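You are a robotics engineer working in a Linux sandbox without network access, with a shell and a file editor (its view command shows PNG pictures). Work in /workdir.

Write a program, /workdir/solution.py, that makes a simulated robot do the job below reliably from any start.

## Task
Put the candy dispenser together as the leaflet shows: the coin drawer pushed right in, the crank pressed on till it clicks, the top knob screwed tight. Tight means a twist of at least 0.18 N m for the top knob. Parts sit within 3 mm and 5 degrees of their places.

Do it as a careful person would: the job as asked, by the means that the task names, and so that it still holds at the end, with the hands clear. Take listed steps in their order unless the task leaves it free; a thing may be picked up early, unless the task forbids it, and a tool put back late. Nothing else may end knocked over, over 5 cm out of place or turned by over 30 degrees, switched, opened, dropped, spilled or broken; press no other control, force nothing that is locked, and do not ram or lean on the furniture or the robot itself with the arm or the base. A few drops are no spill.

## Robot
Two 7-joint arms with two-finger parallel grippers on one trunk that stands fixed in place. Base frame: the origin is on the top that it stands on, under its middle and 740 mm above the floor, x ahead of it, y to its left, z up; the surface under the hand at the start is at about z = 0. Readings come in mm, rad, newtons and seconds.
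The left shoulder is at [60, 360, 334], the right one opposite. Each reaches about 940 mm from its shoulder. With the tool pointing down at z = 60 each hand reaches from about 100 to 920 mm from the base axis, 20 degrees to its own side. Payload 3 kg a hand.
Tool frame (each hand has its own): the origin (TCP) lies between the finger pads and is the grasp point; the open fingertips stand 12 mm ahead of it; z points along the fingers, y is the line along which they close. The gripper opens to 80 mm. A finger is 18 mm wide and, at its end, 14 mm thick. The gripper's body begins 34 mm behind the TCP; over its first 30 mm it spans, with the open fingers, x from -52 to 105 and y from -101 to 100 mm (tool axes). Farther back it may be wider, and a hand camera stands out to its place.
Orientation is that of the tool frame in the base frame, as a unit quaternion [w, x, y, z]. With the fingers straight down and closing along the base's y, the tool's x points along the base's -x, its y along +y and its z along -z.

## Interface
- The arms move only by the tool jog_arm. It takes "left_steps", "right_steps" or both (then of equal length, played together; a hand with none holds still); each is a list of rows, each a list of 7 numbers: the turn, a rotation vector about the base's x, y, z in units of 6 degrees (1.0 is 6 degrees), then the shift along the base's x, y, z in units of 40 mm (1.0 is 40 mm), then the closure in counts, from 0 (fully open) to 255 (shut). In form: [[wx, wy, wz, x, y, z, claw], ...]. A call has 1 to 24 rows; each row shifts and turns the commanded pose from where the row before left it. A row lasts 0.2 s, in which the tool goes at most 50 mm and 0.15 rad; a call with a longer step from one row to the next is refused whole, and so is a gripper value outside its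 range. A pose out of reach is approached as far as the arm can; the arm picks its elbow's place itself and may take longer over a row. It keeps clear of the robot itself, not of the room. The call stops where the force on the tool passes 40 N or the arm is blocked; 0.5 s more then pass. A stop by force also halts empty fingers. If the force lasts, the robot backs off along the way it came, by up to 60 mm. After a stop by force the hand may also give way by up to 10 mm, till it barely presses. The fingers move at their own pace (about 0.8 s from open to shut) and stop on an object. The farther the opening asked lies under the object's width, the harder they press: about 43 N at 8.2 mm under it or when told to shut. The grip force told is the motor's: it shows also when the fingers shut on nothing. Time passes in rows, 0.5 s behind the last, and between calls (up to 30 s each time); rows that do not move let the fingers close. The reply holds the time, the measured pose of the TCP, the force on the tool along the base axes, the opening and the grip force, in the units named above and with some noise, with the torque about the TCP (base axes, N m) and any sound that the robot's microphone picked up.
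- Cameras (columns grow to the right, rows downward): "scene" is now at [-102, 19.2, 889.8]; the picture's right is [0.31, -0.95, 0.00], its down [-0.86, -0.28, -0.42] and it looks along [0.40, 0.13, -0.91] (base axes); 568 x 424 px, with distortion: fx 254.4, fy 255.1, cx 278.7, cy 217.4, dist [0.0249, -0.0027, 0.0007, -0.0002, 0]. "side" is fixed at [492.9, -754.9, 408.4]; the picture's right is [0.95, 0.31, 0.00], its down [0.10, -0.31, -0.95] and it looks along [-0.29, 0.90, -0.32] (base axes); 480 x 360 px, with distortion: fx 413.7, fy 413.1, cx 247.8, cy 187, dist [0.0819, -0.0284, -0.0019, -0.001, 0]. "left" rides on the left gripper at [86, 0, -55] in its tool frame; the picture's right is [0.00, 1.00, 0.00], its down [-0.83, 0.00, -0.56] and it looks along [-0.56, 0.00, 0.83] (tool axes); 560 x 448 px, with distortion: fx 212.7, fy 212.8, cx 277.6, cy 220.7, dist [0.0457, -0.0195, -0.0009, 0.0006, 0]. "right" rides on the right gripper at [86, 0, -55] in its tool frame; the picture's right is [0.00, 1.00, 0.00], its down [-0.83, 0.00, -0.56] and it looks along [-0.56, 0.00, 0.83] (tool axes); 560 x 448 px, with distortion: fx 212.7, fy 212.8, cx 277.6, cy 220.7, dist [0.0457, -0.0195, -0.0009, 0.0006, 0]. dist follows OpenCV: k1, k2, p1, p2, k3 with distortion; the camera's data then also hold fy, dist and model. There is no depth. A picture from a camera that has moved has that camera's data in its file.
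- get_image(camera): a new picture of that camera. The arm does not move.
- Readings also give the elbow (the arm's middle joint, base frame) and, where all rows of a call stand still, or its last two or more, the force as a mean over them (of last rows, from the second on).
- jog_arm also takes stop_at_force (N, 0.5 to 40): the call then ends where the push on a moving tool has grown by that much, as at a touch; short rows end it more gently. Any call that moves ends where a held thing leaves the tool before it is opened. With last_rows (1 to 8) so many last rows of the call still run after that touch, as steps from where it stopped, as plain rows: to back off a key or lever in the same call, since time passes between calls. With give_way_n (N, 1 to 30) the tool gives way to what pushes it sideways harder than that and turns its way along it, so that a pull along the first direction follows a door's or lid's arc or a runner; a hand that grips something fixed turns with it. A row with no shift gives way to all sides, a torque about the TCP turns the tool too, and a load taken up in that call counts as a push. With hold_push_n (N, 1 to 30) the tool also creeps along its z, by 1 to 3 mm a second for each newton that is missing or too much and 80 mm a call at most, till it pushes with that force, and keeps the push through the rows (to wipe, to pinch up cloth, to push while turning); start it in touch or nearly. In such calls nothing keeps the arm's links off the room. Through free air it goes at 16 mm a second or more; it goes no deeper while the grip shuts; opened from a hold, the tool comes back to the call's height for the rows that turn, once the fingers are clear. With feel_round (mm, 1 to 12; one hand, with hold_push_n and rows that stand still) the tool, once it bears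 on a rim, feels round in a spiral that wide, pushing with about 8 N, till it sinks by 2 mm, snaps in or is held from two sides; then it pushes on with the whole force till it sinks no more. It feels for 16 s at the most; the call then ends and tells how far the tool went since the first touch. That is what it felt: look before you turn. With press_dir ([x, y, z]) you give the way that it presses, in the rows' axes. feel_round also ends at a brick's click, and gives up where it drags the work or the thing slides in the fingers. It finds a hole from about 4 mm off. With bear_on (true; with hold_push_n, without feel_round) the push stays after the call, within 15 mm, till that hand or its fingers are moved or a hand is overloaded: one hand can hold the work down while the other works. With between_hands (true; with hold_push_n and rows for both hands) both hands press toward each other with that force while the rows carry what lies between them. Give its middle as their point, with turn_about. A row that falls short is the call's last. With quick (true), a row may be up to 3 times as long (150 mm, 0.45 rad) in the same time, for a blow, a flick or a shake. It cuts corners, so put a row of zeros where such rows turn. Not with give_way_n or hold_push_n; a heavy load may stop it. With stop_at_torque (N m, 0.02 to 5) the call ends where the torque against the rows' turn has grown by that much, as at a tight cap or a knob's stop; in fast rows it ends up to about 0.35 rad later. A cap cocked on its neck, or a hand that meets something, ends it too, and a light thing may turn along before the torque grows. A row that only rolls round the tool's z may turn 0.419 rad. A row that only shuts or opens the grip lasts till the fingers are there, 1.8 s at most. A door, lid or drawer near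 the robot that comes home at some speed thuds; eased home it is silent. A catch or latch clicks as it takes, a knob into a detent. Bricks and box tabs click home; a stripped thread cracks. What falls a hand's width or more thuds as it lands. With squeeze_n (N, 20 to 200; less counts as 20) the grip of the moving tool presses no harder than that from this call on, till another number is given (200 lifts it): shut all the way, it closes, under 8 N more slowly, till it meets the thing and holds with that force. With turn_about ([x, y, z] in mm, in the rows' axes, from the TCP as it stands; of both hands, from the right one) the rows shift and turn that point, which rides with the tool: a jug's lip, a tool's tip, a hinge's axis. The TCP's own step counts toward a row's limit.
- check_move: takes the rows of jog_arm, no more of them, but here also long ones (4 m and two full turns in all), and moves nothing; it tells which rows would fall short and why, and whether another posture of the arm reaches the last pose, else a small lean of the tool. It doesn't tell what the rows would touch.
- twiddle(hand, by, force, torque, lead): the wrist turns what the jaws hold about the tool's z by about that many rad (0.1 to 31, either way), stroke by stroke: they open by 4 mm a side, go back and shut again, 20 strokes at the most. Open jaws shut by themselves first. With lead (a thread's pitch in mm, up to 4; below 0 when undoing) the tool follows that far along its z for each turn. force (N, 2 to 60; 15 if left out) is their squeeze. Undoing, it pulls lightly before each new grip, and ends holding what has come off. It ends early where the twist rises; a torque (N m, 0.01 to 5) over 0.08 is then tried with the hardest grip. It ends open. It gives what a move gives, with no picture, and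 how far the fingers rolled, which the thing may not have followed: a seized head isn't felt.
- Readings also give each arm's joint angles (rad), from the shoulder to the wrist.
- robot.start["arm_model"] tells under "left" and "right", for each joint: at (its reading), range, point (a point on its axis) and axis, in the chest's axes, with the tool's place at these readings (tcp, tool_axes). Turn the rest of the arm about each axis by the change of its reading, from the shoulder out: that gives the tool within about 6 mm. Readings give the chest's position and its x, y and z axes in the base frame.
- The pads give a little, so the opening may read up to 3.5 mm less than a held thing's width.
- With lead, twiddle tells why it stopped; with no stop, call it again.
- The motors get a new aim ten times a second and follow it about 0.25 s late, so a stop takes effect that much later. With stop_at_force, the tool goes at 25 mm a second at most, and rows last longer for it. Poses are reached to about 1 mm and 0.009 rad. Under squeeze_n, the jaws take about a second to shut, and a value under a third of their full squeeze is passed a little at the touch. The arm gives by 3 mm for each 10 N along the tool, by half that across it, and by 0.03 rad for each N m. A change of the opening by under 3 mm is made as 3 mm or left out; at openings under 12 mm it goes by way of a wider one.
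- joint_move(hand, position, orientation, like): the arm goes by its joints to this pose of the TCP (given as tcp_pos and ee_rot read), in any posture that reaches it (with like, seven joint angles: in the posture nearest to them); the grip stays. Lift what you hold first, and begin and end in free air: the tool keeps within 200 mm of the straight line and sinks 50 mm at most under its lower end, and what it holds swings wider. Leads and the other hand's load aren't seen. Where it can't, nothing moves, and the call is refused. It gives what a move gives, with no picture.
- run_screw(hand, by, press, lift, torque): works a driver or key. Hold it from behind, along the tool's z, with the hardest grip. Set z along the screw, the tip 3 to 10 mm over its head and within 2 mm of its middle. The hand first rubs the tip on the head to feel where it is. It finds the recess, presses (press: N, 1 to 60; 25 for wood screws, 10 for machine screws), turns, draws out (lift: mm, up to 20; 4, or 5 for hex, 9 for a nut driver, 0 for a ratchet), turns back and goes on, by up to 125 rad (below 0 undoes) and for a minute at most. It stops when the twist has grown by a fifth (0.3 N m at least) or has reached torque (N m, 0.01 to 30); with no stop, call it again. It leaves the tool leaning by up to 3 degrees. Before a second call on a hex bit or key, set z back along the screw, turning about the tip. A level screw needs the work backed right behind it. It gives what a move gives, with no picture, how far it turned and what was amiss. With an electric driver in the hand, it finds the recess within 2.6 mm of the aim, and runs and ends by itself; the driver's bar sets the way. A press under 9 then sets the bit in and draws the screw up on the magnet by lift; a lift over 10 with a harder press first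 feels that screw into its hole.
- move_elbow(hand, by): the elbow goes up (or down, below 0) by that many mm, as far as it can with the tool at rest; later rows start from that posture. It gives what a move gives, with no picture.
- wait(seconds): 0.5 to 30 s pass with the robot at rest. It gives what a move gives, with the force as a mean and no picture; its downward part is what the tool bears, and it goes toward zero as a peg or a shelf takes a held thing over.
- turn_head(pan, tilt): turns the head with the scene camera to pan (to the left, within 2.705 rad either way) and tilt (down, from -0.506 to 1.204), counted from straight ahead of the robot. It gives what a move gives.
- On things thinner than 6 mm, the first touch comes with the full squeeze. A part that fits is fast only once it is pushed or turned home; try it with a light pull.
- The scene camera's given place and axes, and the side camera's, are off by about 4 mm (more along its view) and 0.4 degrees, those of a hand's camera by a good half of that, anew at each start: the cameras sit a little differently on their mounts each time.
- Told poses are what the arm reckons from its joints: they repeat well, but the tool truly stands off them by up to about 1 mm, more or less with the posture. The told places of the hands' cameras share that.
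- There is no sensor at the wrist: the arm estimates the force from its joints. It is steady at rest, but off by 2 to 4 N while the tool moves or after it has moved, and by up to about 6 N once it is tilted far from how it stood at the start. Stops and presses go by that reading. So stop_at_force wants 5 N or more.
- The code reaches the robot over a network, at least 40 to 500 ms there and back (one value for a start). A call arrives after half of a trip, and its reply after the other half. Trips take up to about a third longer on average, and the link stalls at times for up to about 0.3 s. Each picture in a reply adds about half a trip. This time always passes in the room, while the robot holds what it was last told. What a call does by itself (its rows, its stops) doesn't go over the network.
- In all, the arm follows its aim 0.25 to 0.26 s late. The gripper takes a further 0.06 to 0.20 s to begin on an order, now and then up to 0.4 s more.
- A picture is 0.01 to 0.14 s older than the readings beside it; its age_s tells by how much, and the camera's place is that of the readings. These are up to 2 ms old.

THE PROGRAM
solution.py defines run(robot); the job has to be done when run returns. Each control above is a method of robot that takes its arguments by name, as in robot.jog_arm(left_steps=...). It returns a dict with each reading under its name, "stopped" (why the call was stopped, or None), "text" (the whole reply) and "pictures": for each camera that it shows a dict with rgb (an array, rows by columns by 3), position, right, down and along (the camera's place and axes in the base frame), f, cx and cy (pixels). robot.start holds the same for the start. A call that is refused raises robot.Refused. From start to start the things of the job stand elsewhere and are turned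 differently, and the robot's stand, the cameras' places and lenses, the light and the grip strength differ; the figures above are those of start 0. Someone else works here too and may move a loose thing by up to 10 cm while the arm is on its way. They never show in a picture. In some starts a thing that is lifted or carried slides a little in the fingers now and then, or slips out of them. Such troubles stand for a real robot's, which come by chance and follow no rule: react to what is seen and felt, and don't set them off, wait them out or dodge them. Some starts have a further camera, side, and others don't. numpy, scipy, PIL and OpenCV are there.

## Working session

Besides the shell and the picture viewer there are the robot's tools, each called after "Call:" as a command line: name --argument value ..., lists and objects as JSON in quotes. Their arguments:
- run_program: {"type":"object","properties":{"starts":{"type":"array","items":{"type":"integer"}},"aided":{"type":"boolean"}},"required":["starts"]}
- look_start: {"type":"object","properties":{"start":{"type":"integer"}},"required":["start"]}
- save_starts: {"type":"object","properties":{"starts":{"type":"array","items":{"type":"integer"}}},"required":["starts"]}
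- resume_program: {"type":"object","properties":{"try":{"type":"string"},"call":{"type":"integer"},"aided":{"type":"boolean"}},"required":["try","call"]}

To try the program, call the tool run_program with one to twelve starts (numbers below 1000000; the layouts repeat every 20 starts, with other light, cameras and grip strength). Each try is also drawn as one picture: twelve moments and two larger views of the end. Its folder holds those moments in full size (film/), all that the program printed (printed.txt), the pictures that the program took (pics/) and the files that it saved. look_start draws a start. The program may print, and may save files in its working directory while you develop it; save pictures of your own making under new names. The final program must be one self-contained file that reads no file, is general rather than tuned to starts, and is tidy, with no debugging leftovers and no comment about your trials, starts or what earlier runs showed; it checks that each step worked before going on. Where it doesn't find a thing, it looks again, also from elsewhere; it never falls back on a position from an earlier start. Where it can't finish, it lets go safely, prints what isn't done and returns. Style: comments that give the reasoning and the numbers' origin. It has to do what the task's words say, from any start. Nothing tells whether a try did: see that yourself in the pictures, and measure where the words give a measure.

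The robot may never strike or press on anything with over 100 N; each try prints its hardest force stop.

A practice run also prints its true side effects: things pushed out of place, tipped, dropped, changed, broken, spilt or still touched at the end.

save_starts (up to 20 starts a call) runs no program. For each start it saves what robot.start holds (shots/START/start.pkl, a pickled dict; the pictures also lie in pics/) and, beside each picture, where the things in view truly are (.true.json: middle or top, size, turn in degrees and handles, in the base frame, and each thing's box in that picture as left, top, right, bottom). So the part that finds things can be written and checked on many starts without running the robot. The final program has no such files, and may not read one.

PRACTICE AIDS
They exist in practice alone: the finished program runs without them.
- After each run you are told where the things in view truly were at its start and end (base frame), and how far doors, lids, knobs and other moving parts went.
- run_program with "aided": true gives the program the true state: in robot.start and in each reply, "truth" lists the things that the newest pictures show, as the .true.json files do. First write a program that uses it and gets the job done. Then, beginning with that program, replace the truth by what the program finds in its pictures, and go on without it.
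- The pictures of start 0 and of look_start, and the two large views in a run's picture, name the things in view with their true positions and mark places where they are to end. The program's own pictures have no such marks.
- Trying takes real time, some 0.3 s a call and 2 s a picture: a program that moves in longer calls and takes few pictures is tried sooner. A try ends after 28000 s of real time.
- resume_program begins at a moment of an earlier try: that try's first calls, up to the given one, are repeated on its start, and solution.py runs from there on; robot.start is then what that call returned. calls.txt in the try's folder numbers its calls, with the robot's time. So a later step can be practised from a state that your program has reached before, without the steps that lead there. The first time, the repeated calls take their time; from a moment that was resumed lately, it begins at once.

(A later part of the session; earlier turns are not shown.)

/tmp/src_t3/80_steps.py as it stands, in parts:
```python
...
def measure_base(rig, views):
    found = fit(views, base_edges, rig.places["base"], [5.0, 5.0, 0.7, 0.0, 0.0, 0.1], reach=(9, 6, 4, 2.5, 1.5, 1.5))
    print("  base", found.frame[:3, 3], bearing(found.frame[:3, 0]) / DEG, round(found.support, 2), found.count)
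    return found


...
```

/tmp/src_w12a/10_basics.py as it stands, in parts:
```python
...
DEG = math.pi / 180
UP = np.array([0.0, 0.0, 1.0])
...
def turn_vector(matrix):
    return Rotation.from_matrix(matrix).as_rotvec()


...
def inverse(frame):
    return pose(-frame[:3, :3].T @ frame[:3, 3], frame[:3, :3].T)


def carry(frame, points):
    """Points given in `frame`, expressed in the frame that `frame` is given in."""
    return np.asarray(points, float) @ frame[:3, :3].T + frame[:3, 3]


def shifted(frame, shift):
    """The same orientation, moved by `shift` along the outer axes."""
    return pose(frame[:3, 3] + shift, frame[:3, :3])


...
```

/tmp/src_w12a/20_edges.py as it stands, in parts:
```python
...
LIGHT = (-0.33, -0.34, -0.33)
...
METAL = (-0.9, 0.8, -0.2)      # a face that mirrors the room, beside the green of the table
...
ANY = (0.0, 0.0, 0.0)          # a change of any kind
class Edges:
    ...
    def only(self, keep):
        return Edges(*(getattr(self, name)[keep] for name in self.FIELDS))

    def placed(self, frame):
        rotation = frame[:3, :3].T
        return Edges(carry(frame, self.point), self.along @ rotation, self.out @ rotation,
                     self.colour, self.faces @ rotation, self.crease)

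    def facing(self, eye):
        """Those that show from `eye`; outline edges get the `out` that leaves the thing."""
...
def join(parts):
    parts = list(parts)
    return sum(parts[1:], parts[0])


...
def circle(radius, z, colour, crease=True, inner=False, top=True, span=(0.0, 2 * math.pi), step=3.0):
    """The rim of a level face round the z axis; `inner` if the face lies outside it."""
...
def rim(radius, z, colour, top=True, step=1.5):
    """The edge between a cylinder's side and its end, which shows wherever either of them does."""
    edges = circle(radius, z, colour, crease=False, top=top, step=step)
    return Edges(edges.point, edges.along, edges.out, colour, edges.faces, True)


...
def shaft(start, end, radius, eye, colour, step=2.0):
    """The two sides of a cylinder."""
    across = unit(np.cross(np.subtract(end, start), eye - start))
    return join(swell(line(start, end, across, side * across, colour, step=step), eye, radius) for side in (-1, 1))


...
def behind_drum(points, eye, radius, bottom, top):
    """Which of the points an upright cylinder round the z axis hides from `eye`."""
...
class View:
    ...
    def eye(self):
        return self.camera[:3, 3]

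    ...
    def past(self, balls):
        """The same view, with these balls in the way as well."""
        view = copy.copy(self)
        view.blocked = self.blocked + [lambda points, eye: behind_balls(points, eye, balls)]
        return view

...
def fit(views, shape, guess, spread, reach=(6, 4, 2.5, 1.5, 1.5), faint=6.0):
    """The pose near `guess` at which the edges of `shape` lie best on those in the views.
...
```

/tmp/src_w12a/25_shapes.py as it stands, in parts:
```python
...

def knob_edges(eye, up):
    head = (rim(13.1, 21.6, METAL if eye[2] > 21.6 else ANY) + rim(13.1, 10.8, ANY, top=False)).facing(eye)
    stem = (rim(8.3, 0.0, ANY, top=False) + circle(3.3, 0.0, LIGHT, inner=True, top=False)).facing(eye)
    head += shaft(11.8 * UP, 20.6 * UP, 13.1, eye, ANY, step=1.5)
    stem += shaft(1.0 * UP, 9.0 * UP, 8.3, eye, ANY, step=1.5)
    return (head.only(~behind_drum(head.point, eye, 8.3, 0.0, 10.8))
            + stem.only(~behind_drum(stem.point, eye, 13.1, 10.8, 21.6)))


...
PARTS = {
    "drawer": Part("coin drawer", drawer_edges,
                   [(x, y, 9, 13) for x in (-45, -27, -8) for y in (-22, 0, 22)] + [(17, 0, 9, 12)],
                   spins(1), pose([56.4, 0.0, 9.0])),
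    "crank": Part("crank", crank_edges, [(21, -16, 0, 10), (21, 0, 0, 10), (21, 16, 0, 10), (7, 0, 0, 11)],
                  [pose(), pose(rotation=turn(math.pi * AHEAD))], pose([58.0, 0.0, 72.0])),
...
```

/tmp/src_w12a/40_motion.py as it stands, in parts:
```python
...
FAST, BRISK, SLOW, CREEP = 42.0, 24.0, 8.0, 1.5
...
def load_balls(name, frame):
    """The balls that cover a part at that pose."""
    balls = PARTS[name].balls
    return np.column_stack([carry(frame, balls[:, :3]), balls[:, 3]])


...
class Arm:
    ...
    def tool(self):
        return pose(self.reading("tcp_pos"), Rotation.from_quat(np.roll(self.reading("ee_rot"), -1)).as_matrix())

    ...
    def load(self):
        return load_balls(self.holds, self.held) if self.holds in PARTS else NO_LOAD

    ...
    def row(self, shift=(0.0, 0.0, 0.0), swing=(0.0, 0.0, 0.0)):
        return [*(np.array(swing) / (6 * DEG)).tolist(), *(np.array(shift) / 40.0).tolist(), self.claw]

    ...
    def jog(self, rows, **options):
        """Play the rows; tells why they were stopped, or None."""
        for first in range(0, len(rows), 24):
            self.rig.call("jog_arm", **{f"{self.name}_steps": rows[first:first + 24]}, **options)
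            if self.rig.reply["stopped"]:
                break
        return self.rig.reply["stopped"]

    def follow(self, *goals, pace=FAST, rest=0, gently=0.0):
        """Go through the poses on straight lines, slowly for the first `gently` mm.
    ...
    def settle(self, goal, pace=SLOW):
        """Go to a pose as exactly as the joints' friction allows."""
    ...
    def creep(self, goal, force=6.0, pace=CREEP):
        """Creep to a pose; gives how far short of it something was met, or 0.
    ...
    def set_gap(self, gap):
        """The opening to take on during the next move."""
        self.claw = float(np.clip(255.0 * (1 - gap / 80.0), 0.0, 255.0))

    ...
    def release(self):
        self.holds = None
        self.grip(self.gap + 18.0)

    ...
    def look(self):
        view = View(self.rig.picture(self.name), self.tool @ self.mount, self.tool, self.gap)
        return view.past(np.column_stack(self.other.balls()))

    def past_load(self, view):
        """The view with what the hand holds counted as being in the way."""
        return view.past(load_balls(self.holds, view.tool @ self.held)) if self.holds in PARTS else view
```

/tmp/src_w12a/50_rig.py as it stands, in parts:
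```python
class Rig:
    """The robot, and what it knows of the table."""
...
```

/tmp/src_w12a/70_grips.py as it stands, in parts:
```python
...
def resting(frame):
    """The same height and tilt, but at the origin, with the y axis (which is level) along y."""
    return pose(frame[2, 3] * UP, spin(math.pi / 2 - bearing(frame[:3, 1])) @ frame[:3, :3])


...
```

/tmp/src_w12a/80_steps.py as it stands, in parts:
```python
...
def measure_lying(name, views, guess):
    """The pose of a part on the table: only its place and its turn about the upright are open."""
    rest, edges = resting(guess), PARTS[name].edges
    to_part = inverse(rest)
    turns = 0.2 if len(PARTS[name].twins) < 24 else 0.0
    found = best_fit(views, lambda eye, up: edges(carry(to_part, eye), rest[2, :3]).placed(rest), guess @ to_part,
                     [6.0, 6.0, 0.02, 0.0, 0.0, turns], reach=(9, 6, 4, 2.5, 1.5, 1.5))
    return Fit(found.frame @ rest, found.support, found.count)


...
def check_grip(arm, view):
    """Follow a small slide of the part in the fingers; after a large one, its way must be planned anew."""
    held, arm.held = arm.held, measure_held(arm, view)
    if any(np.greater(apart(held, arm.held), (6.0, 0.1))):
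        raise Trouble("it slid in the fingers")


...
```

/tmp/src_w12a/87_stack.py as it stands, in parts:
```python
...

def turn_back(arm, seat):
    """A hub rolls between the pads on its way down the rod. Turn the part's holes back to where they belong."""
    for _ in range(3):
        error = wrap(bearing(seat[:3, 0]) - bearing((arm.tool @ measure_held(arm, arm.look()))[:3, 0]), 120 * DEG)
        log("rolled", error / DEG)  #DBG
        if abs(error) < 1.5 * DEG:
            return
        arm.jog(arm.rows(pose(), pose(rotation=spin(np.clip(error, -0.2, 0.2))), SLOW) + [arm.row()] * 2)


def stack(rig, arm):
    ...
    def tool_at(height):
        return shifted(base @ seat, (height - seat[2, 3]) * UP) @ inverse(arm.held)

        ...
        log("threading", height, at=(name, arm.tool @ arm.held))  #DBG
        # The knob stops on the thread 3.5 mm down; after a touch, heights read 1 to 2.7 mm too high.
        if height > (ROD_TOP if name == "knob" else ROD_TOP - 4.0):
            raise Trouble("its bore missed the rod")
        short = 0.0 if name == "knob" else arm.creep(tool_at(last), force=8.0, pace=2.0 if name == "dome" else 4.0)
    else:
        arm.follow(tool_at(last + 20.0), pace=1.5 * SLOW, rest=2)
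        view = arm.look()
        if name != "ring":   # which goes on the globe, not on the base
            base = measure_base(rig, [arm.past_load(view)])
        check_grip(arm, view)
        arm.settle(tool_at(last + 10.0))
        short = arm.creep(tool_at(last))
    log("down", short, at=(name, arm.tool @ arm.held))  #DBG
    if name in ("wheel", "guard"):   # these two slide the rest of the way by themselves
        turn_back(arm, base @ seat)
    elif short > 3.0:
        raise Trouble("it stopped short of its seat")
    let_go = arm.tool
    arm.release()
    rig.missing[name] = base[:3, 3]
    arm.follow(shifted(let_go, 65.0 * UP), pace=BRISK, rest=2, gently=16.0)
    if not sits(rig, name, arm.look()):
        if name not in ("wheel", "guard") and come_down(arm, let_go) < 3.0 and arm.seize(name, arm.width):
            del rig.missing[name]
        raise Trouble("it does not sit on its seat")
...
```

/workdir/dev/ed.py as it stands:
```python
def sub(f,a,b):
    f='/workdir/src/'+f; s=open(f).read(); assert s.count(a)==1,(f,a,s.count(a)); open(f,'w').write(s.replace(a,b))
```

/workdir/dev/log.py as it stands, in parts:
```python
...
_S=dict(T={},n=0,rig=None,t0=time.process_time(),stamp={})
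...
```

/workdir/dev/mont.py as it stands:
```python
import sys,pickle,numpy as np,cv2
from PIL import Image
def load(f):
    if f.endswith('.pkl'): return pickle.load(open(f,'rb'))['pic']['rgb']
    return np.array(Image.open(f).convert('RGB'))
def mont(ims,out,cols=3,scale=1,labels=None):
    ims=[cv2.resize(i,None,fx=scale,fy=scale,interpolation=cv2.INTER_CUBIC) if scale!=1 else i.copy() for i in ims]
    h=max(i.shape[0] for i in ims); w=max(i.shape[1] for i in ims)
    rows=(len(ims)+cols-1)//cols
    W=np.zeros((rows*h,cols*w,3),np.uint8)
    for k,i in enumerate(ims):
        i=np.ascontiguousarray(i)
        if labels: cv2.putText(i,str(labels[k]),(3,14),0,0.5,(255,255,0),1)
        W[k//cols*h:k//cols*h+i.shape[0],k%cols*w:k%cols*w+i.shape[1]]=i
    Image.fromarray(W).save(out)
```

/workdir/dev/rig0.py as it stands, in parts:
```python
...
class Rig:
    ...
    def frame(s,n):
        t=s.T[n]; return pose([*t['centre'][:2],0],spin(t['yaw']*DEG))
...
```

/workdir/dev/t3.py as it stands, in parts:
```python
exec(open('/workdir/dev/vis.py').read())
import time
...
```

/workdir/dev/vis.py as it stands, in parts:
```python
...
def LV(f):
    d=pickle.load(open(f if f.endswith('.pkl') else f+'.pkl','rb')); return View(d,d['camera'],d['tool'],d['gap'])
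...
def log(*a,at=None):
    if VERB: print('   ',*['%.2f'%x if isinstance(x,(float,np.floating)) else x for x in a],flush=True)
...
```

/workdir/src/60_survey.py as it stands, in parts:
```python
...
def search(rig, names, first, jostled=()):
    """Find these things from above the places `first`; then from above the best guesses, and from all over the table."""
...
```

View /tmp/a.png

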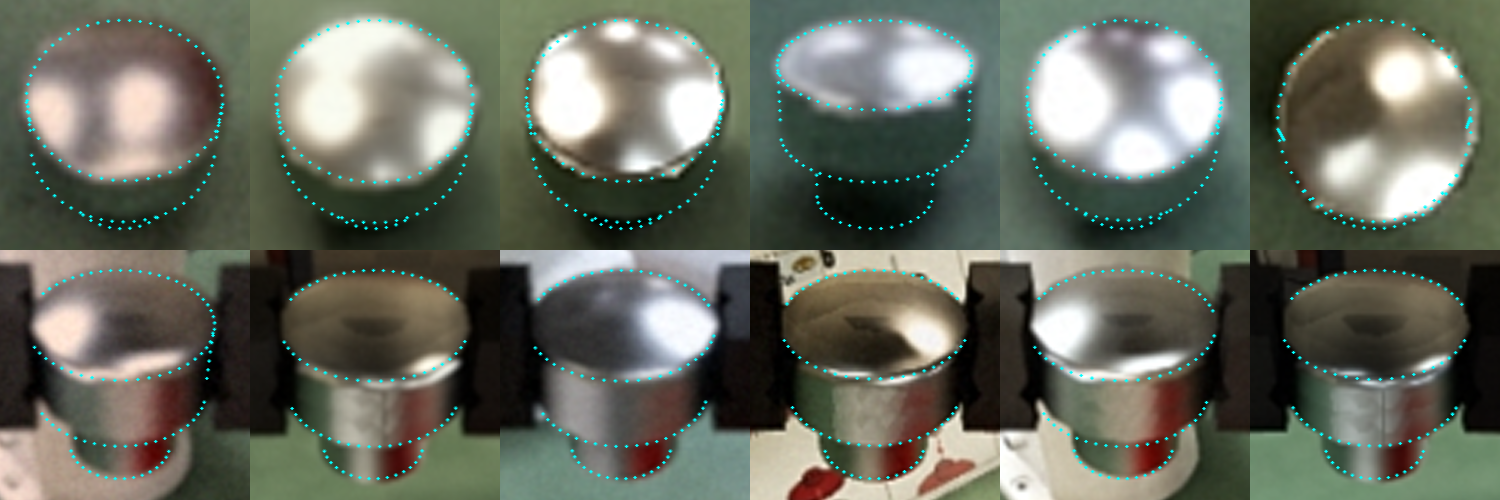

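```bash
cd /workdir && cat > /tmp/k10.py <<'E'
exec(open('dev/vis.py').read())
import re
sets=[]
for r in sorted(glob.glob('runs/04[37]_start*')+glob.glob('runs/037_start*')):
    f=r+'/log.txt' if os.path.exists(r+'/log.txt') else r+'/printed.txt'
    for l in open(f):
        m=re.search(r'v(\d+) (in hand) knob',l)
        if not m: continue
        n=int(m.group(1)); d=pickle.load(open(f'{r}/v{n:03d}.pkl','rb')); v=LV(f'{r}/v{n:03d}'); t=d['T'].get('knob')
        if not t or t['tilt']>3: continue
        sets.append((v,d['held'],t))
def mk(hr,tz,lz,sr,sz):
    def e(eye,up):
        head = (rim(hr, tz, METAL if eye[2] > 21.6 else ANY) + rim(hr, lz, ANY, top=False)).facing(eye)
        stem = (rim(sr, sz, ANY, top=False) + circle(3.3, 0.0, LIGHT, inner=True, top=False)).facing(eye)
        head += shaft(11.8 * UP, 20.6 * UP, hr, eye, ANY, step=1.5)
        stem += shaft(1.0 * UP, 9.0 * UP, sr, eye, ANY, step=1.5)
        return (head.only(~behind_drum(head.point, eye, 8.3, 0.0, 10.8)) + stem.only(~behind_drum(stem.point, eye, 13.1, 10.8, 21.6)))
    return e
def test(nm,edges):
    out=[]
    for v,held,t in sets:
        to=inverse(held)
        f=fit([v],lambda eye,up: edges(carry(to,eye),to[:3,:3]@up).placed(held),v.tool,[1.5,0.3,1.5,0.01,0.03,0.01],reach=(4,2.5,1.5,1.5))
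        c=inverse(v.tool)@f.frame; mouth=(c@held)[:3,3]-held[:3,3]
        out.append([*mouth,turn_vector(c[:3,:3])[1]/DEG,f.support])
    print(nm,'mean',np.median(out,0),'sd',np.std(out,0))
test('old',lambda eye,up: circle(13.1,21.6,METAL,step=1.5).facing(eye))
for p in [(13.1,21.6,10.8,8.3,0),(13.1,21.6,11.1,8.5,0),(13.2,21.6,11.1,8.6,0),(13.3,21.6,11.2,8.6,0),(13.3,21.3,11,8.6,0),(13.3,21.3,11,8.8,0),(13.4,21.2,11,8.8,0),(13.5,21,11,9,0),(13.2,21.4,10.5,8.6,0)]: test(p,mk(*p))
E
python3 /tmp/k10.py
```

```text
old mean [-0.21  0.01 -0.38 -0.03  0.35] sd [0.32 0.06 0.49 0.63 0.19]
(13.1, 21.6, 10.8, 8.3, 0) mean [ 0.69  0.01 -0.88  1.13  0.62] sd [0.56 0.05 0.49 0.4  0.13]
(13.1, 21.6, 11.1, 8.5, 0) mean [ 0.32 -0.   -0.7   0.11  0.59] sd [0.46 0.05 0.39 0.24 0.11]
(13.2, 21.6, 11.1, 8.6, 0) mean [ 0.11  0.01 -0.51  0.1   0.59] sd [0.38 0.05 0.34 0.32 0.11]
(13.3, 21.6, 11.2, 8.6, 0) mean [ 0.05  0.01 -0.44  0.16  0.57] sd [0.37 0.05 0.43 0.46 0.11]
(13.3, 21.3, 11, 8.6, 0) mean [ 0.3   0.01 -0.74  0.41  0.57] sd [0.46 0.06 0.39 0.48 0.11]
(13.3, 21.3, 11, 8.8, 0) mean [-0.07  0.01 -0.58 -0.1   0.59] sd [0.39 0.05 0.36 0.39 0.11]
(13.4, 21.2, 11, 8.8, 0) mean [-0.07  0.02 -0.59 -0.03  0.58] sd [0.38 0.05 0.39 0.46 0.11]
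(13.5, 21, 11, 9, 0) mean [-0.25  0.02 -0.65 -0.3   0.58] sd [0.37 0.05 0.38 0.44 0.12]
(13.2, 21.4, 10.5, 8.6, 0) mean [ 0.42  0.01 -0.84  1.2   0.61] sd [0.49 0.06 0.42 0.46 0.13]
```

```bash
cd /workdir && grep -h "twiddle" runs/047_start157/log.txt | head -3; ls /tmp/*.py | tail -30; cat > /tmp/g1.py <<'E'
exec(open('dev/vis.py').read())
import re
neck=lambda eye,up: join([circle(32.8,105.0,LIGHT),circle(30.4,105.0,LIGHT,inner=True)])
for r in sorted(glob.glob('runs/04[37]_start*')):
    for l in open(r+'/log.txt'):
        m=re.search(r'v(\d+) down (\S+)',l)
        if not m: continue
        n=int(m.group(1)); d=pickle.load(open(f'{r}/v{n:03d}.pkl','rb')); v=LV(f'{r}/v{n:03d}')
        if d['holds'] not in('ring','gasket','globe') or 'base' not in d['T']: continue
        name=d['holds']; base=d['places']['base']; t=d['T']
        heldtrue=np.array(t[name]['centre'])[:2]-carry(v.tool@d['held'],[0,0,dict(ring=5.5,gasket=4.7,globe=52.5)[name]])[:2]
        if name=='ring':
            f=fit([v.past(load_balls(name,v.tool@d['held']))],globe_edges,base@PARTS['globe'].seat,[2,2,0.5,0,0,0],(6,4,2.5,1.5,1.5))
            f2=fit([v],neck,base@PARTS['globe'].seat,[2,2,0.5,0,0,0],(6,4,2.5,1.5,1.5))
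            tr=np.array(t['globe']['centre'])[:2]-heldtrue
            print(r[5:],n,name,'base',tr-base[:2,3],'globe',tr-f.frame[:2,3],'%.2f'%f.support,f.count,'neck',tr-f2.frame[:2,3],'%.2f'%f2.support,f2.count)
        else:
            w=v.past(load_balls(name,v.tool@d['held'])) if name=='gasket' else v
            f=fit([w],guard_edges,base@PARTS['guard'].seat,[2,2,0.3,0,0,0.2])
            tr=np.array(t['guard']['centre'])[:2]-heldtrue
            print(r[5:],n,name,'base',tr-base[:2,3],'guard',tr-f.frame[:2,3],'%.2f'%f.support,f.count)
E
python3 /tmp/g1.py | sort -k3,3 -s
```

```text
 903/152 v80 twiddle 0.21 0.00 the jaws are shut, and hold nothing [511.8 102.7 285. ] | true-est [ -66.6  -63.  -258. ]
 905/152 v80 twiddle 0.21 0.00 the jaws are shut, and hold nothing [511.8 102.7 285. ] | true-est [ -66.6  -63.  -258. ]
 907/152 v80 twiddle 0.21 0.00 the jaws are shut, and hold nothing [511.8 102.7 285. ] | true-est [ -66.6  -63.  -258. ]
/tmp/a.py
/tmp/b.py
/tmp/c.py
/tmp/e.py
/tmp/e1.py
/tmp/g1.py
/tmp/g2.py
/tmp/k1.py
/tmp/k10.py
/tmp/k2.py
/tmp/k3.py
/tmp/k4.py
/tmp/k5.py
/tmp/k6.py
/tmp/k7.py
/tmp/k8.py
/tmp/k9.py
/tmp/m.py
/tmp/p.py
/tmp/q1.py
/tmp/q2.py
/tmp/q3.py
/tmp/q4.py
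/tmp/sl.py
/tmp/t.py
/tmp/t1.py
/tmp/t2.py
/tmp/t3.py
/tmp/vis_t3.py
043_start142 44 gasket base [1.26 1.29] guard [0.2 1.3] 0.77 151
043_start143 39 gasket base [-0.18  0.19] guard [-0.21  0.9 ] 0.74 151
043_start144 50 gasket base [-0.05  0.97] guard [-0.12  0.96] 0.68 143
043_start146 37 gasket base [-0.23 -1.  ] guard [ 0.32 -0.69] 0.84 153
043_start147 54 gasket base [-0.5   1.23] guard [-0.1   0.35] 0.83 154
043_start148 50 gasket base [0.56 2.32] guard [0.63 1.19] 0.72 155
043_start149 50 gasket base [0.54 1.37] guard [0.14 0.37] 0.79 137
047_start150 40 gasket base [0.05 0.32] guard [-0.13 -0.61] 0.78 144
047_start151 57 gasket base [1.17 0.64] guard [ 0.33 -0.37] 0.84 158
047_start151 60 gasket base [ 0.31 -0.95] guard [-0.55 -1.11] 0.81 164
047_start153 52 gasket base [1.64 2.5 ] guard [0.86 1.53] 0.75 146
047_start154 43 gasket base [ 0.87 -0.42] guard [0.05 0.18] 0.79 152
047_start155 49 gasket base [0.59 0.66] guard [-0.33 -0.33] 0.83 148
047_start156 43 gasket base [-1.16 -0.91] guard [ 0.63 -0.34] 0.77 161
047_start157 47 gasket base [-0.68  1.37] guard [-0.85  0.5 ] 0.87 148
043_start142 50 globe base [0.31 0.42] guard [0.25 0.38] 0.80 245
043_start143 45 globe base [-0.04  0.33] guard [-0.53  1.07] 0.64 246
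043_start144 56 globe base [ 0.87 -0.15] guard [1.02 0.21] 0.66 246
043_start146 43 globe base [ 1.1  -0.44] guard [ 1.02 -0.62] 0.66 246
043_start147 66 globe base [0.71 1.04] guard [ 0.5  -0.01] 0.83 245
043_start148 56 globe base [-0.04  1.79] guard [0.4  1.34] 0.66 245
043_start149 56 globe base [0.23 0.91] guard [0.67 0.33] 0.67 246
047_start150 46 globe base [-0.13  1.  ] guard [0.59 1.01] 0.60 246
047_start151 68 globe base [-0.17 -1.12] guard [0.4  0.18] 0.59 246
047_start153 58 globe base [0.47 0.64] guard [ 0.67 -0.11] 0.76 245
047_start154 49 globe base [ 0.27 -0.64] guard [0.33 0.43] 0.71 244
047_start155 55 globe base [0.86 0.88] guard [0.58 0.47] 0.59 247
047_start155 58 globe base [ 0.71 -0.43] guard [ 0.24 -0.93] 0.42 244
047_start155 63 globe base [ 0.14 -0.2 ] guard [-0.39 -0.47] 0.43 244
047_start156 49 globe base [-0.98  0.81] guard [-0.07  0.61] 0.58 246
047_start156 52 globe base [-0.52  0.42] guard [-0.05  0.36] 0.56 246
047_start156 57 globe base [-0.96 -0.5 ] guard [-0.71 -0.24] 0.67 244
047_start157 53 globe base [-1.41 -0.12] guard [-0.26 -0.05] 0.67 244
043_start142 56 ring base [-0.    0.07] globe [ 1.97 -1.33] 0.26 287 neck [-0.42  0.38] 0.25 116
043_start143 51 ring base [0.5  1.68] globe [ 0.26 -0.  ] 0.30 304 neck [1.96 0.14] 0.17 118
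043_start144 64 ring base [-0.74  0.12] globe [-0.69 -0.2 ] 0.31 302 neck [ 0.12 -0.43] 0.32 114
043_start146 49 ring base [-0.13 -0.84] globe [0.12 0.07] 0.32 297 neck [-0.35 -0.05] 0.27 116
043_start147 72 ring base [-0.19 -1.86] globe [-0.28 -3.56] 0.21 295 neck [0.22 0.72] 0.33 118
043_start148 62 ring base [-0.64  0.8 ] globe [-0.27  0.84] 0.28 304 neck [1.82 1.77] 0.31 119
043_start149 62 ring base [-0.16  0.07] globe [ 0.19 -1.79] 0.18 295 neck [-1.47  1.37] 0.26 119
047_start150 55 ring base [0.77 0.62] globe [ 0.52 -0.63] 0.37 300 neck [ 0.08 -1.14] 0.28 114
047_start151 74 ring base [-0.03 -0.54] globe [ 0.18 -0.43] 0.36 302 neck [ 0.53 -1.01] 0.26 116
047_start153 64 ring base [-1.35  0.09] globe [-0.34 -0.1 ] 0.36 295 neck [-0.47  1.78] 0.33 119
047_start154 55 ring base [0.09 0.55] globe [ 1.14 -0.97] 0.22 301 neck [0.61 2.53] 0.22 119
047_start155 69 ring base [ 0.71 -0.17] globe [ 0.45 -0.91] 0.28 300 neck [ 1.85 -1.53] 0.20 115
047_start156 63 ring base [ 0.57 -0.39] globe [0.26 0.1 ] 0.40 301 neck [0.51 0.02] 0.33 114
047_start157 59 ring base [-0.93  1.53] globe [-0.39  0.27] 0.25 301 neck [-1.11  2.  ] 0.20 113
047_start157 63 ring base [-0.84  3.13] globe [-2.25  3.63] 0.21 287 neck [-0.01  0.31] 0.31 124
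```

```bash
cd /workdir && cat > /tmp/g3.py <<'E'
exec(open('dev/vis.py').read())
import re
for r in sorted(glob.glob('runs/04[37]_start*')):
    for l in open(r+'/log.txt'):
        m=re.search(r'v(\d+) down (\S+)',l)
        if not m: continue
        n=int(m.group(1)); d=pickle.load(open(f'{r}/v{n:03d}.pkl','rb')); v=LV(f'{r}/v{n:03d}')
        if d['holds'] not in('globe',) or 'gasket' not in d['T']: continue
        name=d['holds']; base=d['places']['base']; t=d['T']
        heldtrue=np.array(t[name]['centre'])[:2]-carry(v.tool@d['held'],[0,0,52.5])[:2]
        f=fit([v],guard_edges,base@PARTS['guard'].seat,[2,2,0.3,0,0,0.2])
        f2=fit([v],gasket_edges,f.frame,[1.5,1.5,0.3,0,0,0],(4,2.5,1.5,1.5))
        tr=np.array(t['gasket']['centre'])[:2]-heldtrue
        print(r[5:],n,'short',m.group(2),'gk-gd',np.subtract(t['gasket']['centre'],t['guard']['centre']),t['gasket']['tilt'],'base',tr-base[:2,3],'guard',tr-f.frame[:2,3],'gasket',tr-f2.frame[:2,3],'%.2f'%f2.support,f2.count,(f2.frame-f.frame)[:2,3])
E
python3 /tmp/g3.py; grep -n "v49\|v50\|v52" runs/047_start156/full.txt | cut -c1-220 | head -30; grep -n "" runs/047_start156/calls.txt | sed -n 1,3p
```

```text
043_start142 50 short 0.00 gk-gd [ 0. -1. -4.] 0 base [ 0.31 -0.58] guard [ 0.25 -0.62] gasket [-0.44 -0.53] 0.38 187 [ 0.69 -0.09]
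043_start143 45 short 0.00 gk-gd [ 1.  0. -4.] 0 base [0.96 0.33] guard [0.47 1.07] gasket [-0.04  0.67] 0.56 187 [0.52 0.4 ]
043_start144 56 short 0.00 gk-gd [-1.  0. -4.] 0 base [-0.13 -0.15] guard [0.02 0.21] gasket [-0.14  0.56] 0.35 187 [ 0.16 -0.35]
043_start146 43 short 0.00 gk-gd [ 0.  1. -4.] 0 base [1.1  0.56] guard [1.02 0.38] gasket [ 1.13 -0.08] 0.39 187 [-0.11  0.46]
043_start147 66 short 0.00 gk-gd [ 0. -1. -4.] 0 base [0.71 0.04] guard [ 0.5  -1.01] gasket [ 0.82 -1.05] 0.52 187 [-0.32  0.04]
043_start148 56 short 0.00 gk-gd [-1. -1. -2.] 2 base [-1.04  0.79] guard [-0.6   0.34] gasket [0.28 0.18] 0.46 187 [-0.88  0.16]
043_start149 56 short 0.00 gk-gd [ 0. -1. -4.] 0 base [ 0.23 -0.09] guard [ 0.67 -0.67] gasket [0.15 0.29] 0.52 187 [ 0.52 -0.97]
047_start150 46 short 0.00 gk-gd [ 0.  0. -4.] 0 base [-0.13  1.  ] guard [0.59 1.01] gasket [0.29 1.31] 0.48 187 [ 0.3  -0.31]
047_start151 68 short 0.00 gk-gd [ 0.  1. -4.] 0 base [-0.17 -0.12] guard [0.4  1.18] gasket [0.94 0.79] 0.37 187 [-0.54  0.39]
047_start153 58 short 0.00 gk-gd [ 0. -1. -4.] 0 base [ 0.47 -0.36] guard [ 0.67 -1.11] gasket [ 0.62 -0.26] 0.42 187 [ 0.05 -0.85]
047_start154 49 short 0.00 gk-gd [ 0.  0. -4.] 0 base [ 0.27 -0.64] guard [0.33 0.43] gasket [0.44 0.45] 0.55 187 [-0.11 -0.03]
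047_start155 55 short 7.52 gk-gd [-1.  4. -1.] 0 base [-0.14  4.88] guard [-0.42  4.47] gasket [0.56 1.  ] 0.57 187 [-0.98  3.46]
047_start155 58 short 6.60 gk-gd [-2.  5. -2.] 1 base [-1.29  4.57] guard [-1.76  4.07] gasket [-2.83  4.36] 0.29 187 [ 1.08 -0.29]
047_start155 63 short 8.51 gk-gd [-2.  5. -2.] 1 base [-1.86  4.8 ] guard [-2.39  4.53] gasket [-3.34  5.05] 0.29 187 [ 0.95 -0.53]
047_start156 49 short 5.08 gk-gd [ 1.  1. -4.] 0 base [0.02 1.81] guard [0.93 1.61] gasket [0.46 0.9 ] 0.41 187 [0.47 0.71]
047_start156 52 short 5.33 gk-gd [ 1.  1. -4.] 0 base [0.48 1.42] guard [0.95 1.36] gasket [0.32 0.54] 0.40 187 [0.62 0.82]
047_start156 57 short 0.00 gk-gd [ 1.  1. -4.] 0 base [0.04 0.5 ] guard [0.29 0.76] gasket [ 0.1  -0.12] 0.46 187 [0.19 0.88]
047_start157 53 short 2.65 gk-gd [ 1. -1. -2.] 2 base [-0.41 -1.12] guard [ 0.74 -1.05] gasket [ 0.82 -1.57] 0.39 187 [-0.08  0.52]
241:645.6 v49 jog_arm right 4 rows d=[ -0.7   0.7 -10. ] claw 255  | pos [405.3, 66.1, 247.7] F [-0.1, -0.2, -2.5] M [-0.04, -0.06, 0.21] gap 66.6 | 
242:647.0 v49 jog_arm right 3 rows d=[-0.4 -0.   0.2] claw 255  | pos [405.3, 66.0, 247.8] F [-0.4, 0.2, -2.4] M [-0.09, -0.1, 0.22] gap 66.6 | 
243:649.1 v49 jog_arm right 8 rows d=[-0.4  0.1 -9.9] claw 255 {'stop_at_force': 6.0} | pos [404.2, 66.3, 243.2] F [-1.4, 0.2, 1.0] M [-0.15, -0.09, 0.2] gap 66.6 | stopped in row 6 (right hand): the force on the tool ch
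244:650.9 v49 jog_arm right 5 rows d=[ 0.7 -0.2 -5.3] claw 255 {'stop_at_force': 6.0} | pos [404.4, 66.6, 242.9] F [-1.0, 1.2, -0.9] M [-0.13, -0.28, 0.15] gap 66.6 | stopped in row 4 (right hand): the force on the tool 
245:653.3 v49 jog_arm right 8 rows d=[  0.    0.  202.4] claw 255  | pos [403.6, 66.1, 445.3] F [-0.9, 0.5, -4.0] M [-0.11, -0.21, 0.1] gap 66.6 | 
246:655.9 v49 joint_move right   | pos [432.0, 123.7, 444.8] F [0.3, -0.1, -2.4] M [-0.02, -0.06, -0.1] gap 66.6 | 
247:657.9 v49 jog_arm right 4 rows d=[  0.1  -0.8 -45.4] claw 255  | pos [432.5, 122.3, 399.8] F [-0.9, -0.6, -1.5] M [0.11, -0.21, 0.04] gap 66.6 | 
248:660.7 v50 jog_arm right 7 rows d=[-90.1 -52.   -0.4] claw 255  | pos [342.1, 70.5, 398.8] F [0.4, 1.1, -2.7] M [0.06, -0.03, -0.04] gap 66.6 | 
251:668.9 v52 jog_arm right 4 rows d=[ -0.6   0.9 -10.3] claw 255  | pos [404.9, 65.8, 247.9] F [-0.4, 0.3, -1.4] M [-0.08, -0.07, 0.24] gap 66.6 | 
252:671.1 v52 jog_arm right 8 rows d=[  0.2   0.2 -10.1] claw 255 {'stop_at_force': 6.0} | pos [404.7, 66.4, 243.1] F [-1.5, -0.2, 0.5] M [0.03, -0.12, 0.17] gap 66.6 | stopped in row 7 (right hand): the force on the too
253:672.8 v52 jog_arm right 5 rows d=[ 0.4 -0.4 -5.3] claw 255 {'stop_at_force': 6.0} | pos [404.7, 66.2, 243.1] F [-0.1, -0.2, -0.4] M [-0.02, 0.03, 0.12] gap 66.6 | stopped in row 4 (right hand): the force on the tool 
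254:675.5 v52 jog_arm right 9 rows d=[  0.    0.  202.1] claw 255  | pos [404.6, 65.4, 446.0] F [-0.3, 0.4, -2.9] M [-0.08, 0.05, 0.04] gap 66.6 | 
255:678.2 v52 joint_move right   | pos [372.2, 262.4, 445.2] F [-0.6, -1.0, -3.2] M [0.09, -0.26, 0.1] gap 66.6 | 
256:680.8 v52 jog_arm right 7 rows d=[   0.3   -0.3 -268.9] claw 255  | pos [372.4, 261.9, 176.3] F [-1.2, 0.0, -1.6] M [-0.06, -0.09, 0.15] gap 66.6 | 
257:682.6 v52 jog_arm right 5 rows d=[  0.1   0.2 -38.5] claw 255  | pos [372.2, 262.0, 137.8] F [-0.7, 0.2, -1.2] M [-0.06, -0.25, 0.24] gap 66.6 | 
258:685.9 v52 jog_arm right 12 rows d=[  0.3   0.1 -26. ] claw 255 {'stop_at_force': 8.0} | pos [372.7, 262.2, 111.9] F [-0.2, 0.3, -0.6] M [0.08, -0.01, 0.17] gap 66.6 | 
259:687.1 v52 jog_arm right 1 rows d=[0. 0. 0.] claw 0  | pos [372.6, 262.2, 112.0] F [-0.4, 0.4, 0.2] M [0.07, -0.01, 0.18] gap 79.6 | 
260:691.4 v52 jog_arm right 17 rows d=[ -0.4   0.2 333.2] claw 0  | pos [371.7, 262.7, 444.8] F [-0.4, -0.3, -1.8] M [0.14, -0.19, 0.06] gap 79.6 | 
261:695.3 v52 joint_move right   | pos [372.9, 261.8, 445.9] F [-0.5, 0.0, -2.3] M [-0.05, -0.02, 0.03] gap 79.6 | 
262:697.1 v52 jog_arm right 3 rows d=[-0.2  0.1 -0.3] claw 0  | pos [372.6, 262.0, 446.0] F [-0.8, 0.1, -1.9] M [-0.04, -0.07, 0.01] gap 79.6 | 
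1:1 1.3 s jog_arm
2:2 2.5 s jog_arm
3:3 4.7 s joint_move
```

```bash
cd /workdir && python3 - <<'E'
exec(open('dev/ed.py').read())
sub('25_shapes.py','''def knob_edges(eye, up):
    head = (rim(13.1, 21.6, METAL if eye[2] > 21.6 else ANY) + rim(13.1, 10.8, ANY, top=False)).facing(eye)
    stem = (rim(8.3, 0.0, ANY, top=False) + circle(3.3, 0.0, LIGHT, inner=True, top=False)).facing(eye)
    head += shaft(11.8 * UP, 20.6 * UP, 13.1, eye, ANY, step=1.5)
    stem += shaft(1.0 * UP, 9.0 * UP, 8.3, eye, ANY, step=1.5)
    return (head.only(~behind_drum(head.point, eye, 8.3, 0.0, 10.8))
            + stem.only(~behind_drum(stem.point, eye, 13.1, 10.8, 21.6)))
''','''def knob_top_edges(eye, up):
    """While it stands on something, its sides mirror that, and only its top shows."""
    return rim(13.2, 21.6, METAL if eye[2] > 21.6 else ANY).facing(eye)


def knob_edges(eye, up):
    head = rim(13.2, 11.1, ANY, top=False).facing(eye) + shaft(12.0 * UP, 20.6 * UP, 13.2, eye, ANY, step=1.5)
    stem = (rim(8.7, 0.0, ANY, top=False) + circle(3.3, 0.0, LIGHT, inner=True, top=False)).facing(eye)
    stem += shaft(1.0 * UP, 9.0 * UP, 8.7, eye, ANY, step=1.5)
    return join([knob_top_edges(eye, up), head.only(~behind_drum(head.point, eye, 8.7, 0.0, 11.1)),
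                 stem.only(~behind_drum(stem.point, eye, 13.2, 11.1, 21.6))])
''')
sub('80_steps.py','''    rest, edges = resting(guess), PARTS[name].edges
''','''    rest, edges = resting(guess), knob_top_edges if name == "knob" else PARTS[name].edges
''')
sub('87_stack.py','''        if name != "ring":   # which goes on the globe, not on the base
            base = measure_base(rig, [arm.past_load(view)])
        check_grip(arm, view)
        arm.settle(tool_at(last + 10.0))
        short = arm.creep(tool_at(last))
''','''        if name != "ring":
            base = sight_seat(rig, arm.past_load(view) if name == "gasket" else view, base)
        check_grip(arm, view)
        arm.settle(tool_at(last + 10.0))
        short = arm.creep(tool_at(last))
        if name == "globe" and short > 2.0:   # its foot has met the gasket, in which it has 1.4 mm of play
            arm.jog([arm.row()] * 8, hold_push_n=8.0, feel_round=3.0, press_dir=(-UP).tolist())
            short = (arm.tool - tool_at(last))[2, 3]
            log("felt round", short, at=(name, arm.tool @ arm.held))  #DBG
''')
sub('87_stack.py','''def turn_back(arm, seat):''','''def sight_seat(rig, view, base):
    """The base's frame, moved to the middle of the guard and then of the gasket, which show best from close by."""
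    for name in ("guard", "gasket"):
        if name in rig.built:
            seat = base @ PARTS[name].seat
            found = fit([view], PARTS[name].edges, seat, [2.0, 2.0, 0.3, 0.0, 0.0, 0.2 * (name == "guard")])
            log("seat", name, (found.frame - seat)[:3, 3], found.support, at=(name, found.frame))  #DBG
            if found.support > 0.3:
                base = shifted(base, (found.frame - seat)[:3, 3] * [1.0, 1.0, 0.0])
    return base


def turn_back(arm, seat):''')
E
grep -n " 650.9 \| 649.1 " runs/047_start156/calls.txt
cat > dev/e49.py <<'E'

def run(robot):
    rig=Rig(robot); arm=rig.arms[1]; arm.set_gap(0)
    def show(t):
        arm.look(); print(t,arm.tool[:3,3],arm.force,arm.gap,[(k,_S['T'][k]['centre'],_S['T'][k]['tilt']) for k in ('globe','gasket','guard','base')])
    show('before')
    arm.jog([arm.row()] * 8, hold_push_n=8.0, feel_round=3.0, press_dir=(-UP).tolist()); print(rig.reply['text'][:600])
    show('after')
    arm.release(); arm.follow(shifted(arm.tool,65*UP),pace=BRISK,gently=16)
    show('end')
E
./build.sh dev/log.py dev/e49.py
```

```text
317:317 649.1 s jog_arm
318:318 650.9 s jog_arm
```

Call:
resume_program --try "047_start156" --call 318 --aided true

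```text
start 156: the program ran to its end; ended at 674 s after 6 calls; force stops 0; side effects: none; picture: runs/049_start156/film.png
truly, at the start (base frame, mm): candy dispenser base middle [409.0, 64.0, 134.0], turned -22.0 degrees; dispensing wheel middle [164.0, -57.0, 11.0], turned 81.0 degrees; guard plate middle [331.0, -354.0, 9.0], turned 158.0 degrees; globe gasket middle [238.0, 99.0, 5.0], turned -83.0 degrees; dispenser globe middle [373.0, 261.0, 53.0], turned -82.0 degrees; top ring middle [330.0, -136.0, 6.0], turned 21.0 degrees; dispenser dome middle [421.0, 407.0, 14.0], turned -62.0 degrees; coin drawer middle [222.0, 404.0, 11.0], turned 144.0 degrees; dispenser crank middle [108.0, -170.0, 9.0], turned -55.0 degrees; top knob middle [251.0, -43.0, 13.0], turned -52.0 degrees; leaflet middle [573.0, -250.0, 133.0], turned -89.0 degrees
truly, at the end (base frame, mm): candy dispenser base middle [408.0, 67.0, 134.0], turned 106.0 degrees; dispensing wheel middle [405.0, 66.0, 111.0], turned 104.0 degrees; guard plate middle [405.0, 66.0, 131.0], turned -132.0 degrees; globe gasket middle [404.0, 67.0, 127.0], turned -106.0 degrees; dispenser globe middle [404.0, 67.0, 179.0], turned -94.0 degrees; top ring middle [330.0, -136.0, 6.0], turned 21.0 degrees; dispenser dome middle [421.0, 407.0, 14.0], turned -62.0 degrees; coin drawer middle [446.0, 78.0, 20.0], turned 106.0 degrees; dispenser crank middle [475.0, 86.0, 72.0], turned 106.0 degrees; top knob middle [251.0, -43.0, 13.0], turned -52.0 degrees; leaflet middle [573.0, -250.0, 133.0], turned -89.0 degrees
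before [404.6  66.5 242.9] [-1.   1.2 -0.9] 66.6 [('globe', [405.0, 66.0, 184.0], 0), ('gasket', [406.0, 67.0, 127.0], 0), ('guard', [405.0, 66.0, 131.0], 0), ('base', [408.0, 67.0, 134.0], 0)]
clock: 669.3
left_tcp_pos: [290.1, 640.0, 470.0]
left_ee_rot: [-0.002, -0.423, 0.906, 0.001]
left_wrist_force: [-0.7, -0.1, -0.2]
left_mean force: [-0.7, -0.07, -0.13]
left_moment: [0.17, 0.03, -0.01]
left_finger_gap: 38.2
left_grip_force: 0.1
left_joint angles: [0.134, -0.876, -0.668, 2.271, -0.499, 1.625, 0.513]
left_elbow: [-132.9, 438.0, 585.9]
right_tcp_pos: [402.6, 67.6, 237.3]
right_ee_rot: [0.002, 0.871, -0.492, 0.002]
right_wrist_force: [0.0, -5.7, 9.3]
right_mean force: [-0.41, -0.45, 5.45]
right_moment: [-0.2, 0.09, 0.27]
right_finger_gap: 66.5
right_grip_force: 27.8
right_joint ang
after [402.6  67.6 237.3] [ 0.  -5.7  9.3] 66.5 [('globe', [404.0, 67.0, 179.0], 0), ('gasket', [404.0, 67.0, 127.0], 0), ('guard', [405.0, 66.0, 131.0], 0), ('base', [408.0, 67.0, 134.0], 0)]
end [402.   68.9 298.3] [-1.   0.1 -2.2] 80.1 [('globe', [404.0, 67.0, 179.0], 0), ('gasket', [404.0, 67.0, 127.0], 0), ('guard', [405.0, 66.0, 131.0], 0), ('base', [408.0, 67.0, 134.0], 0)]
```

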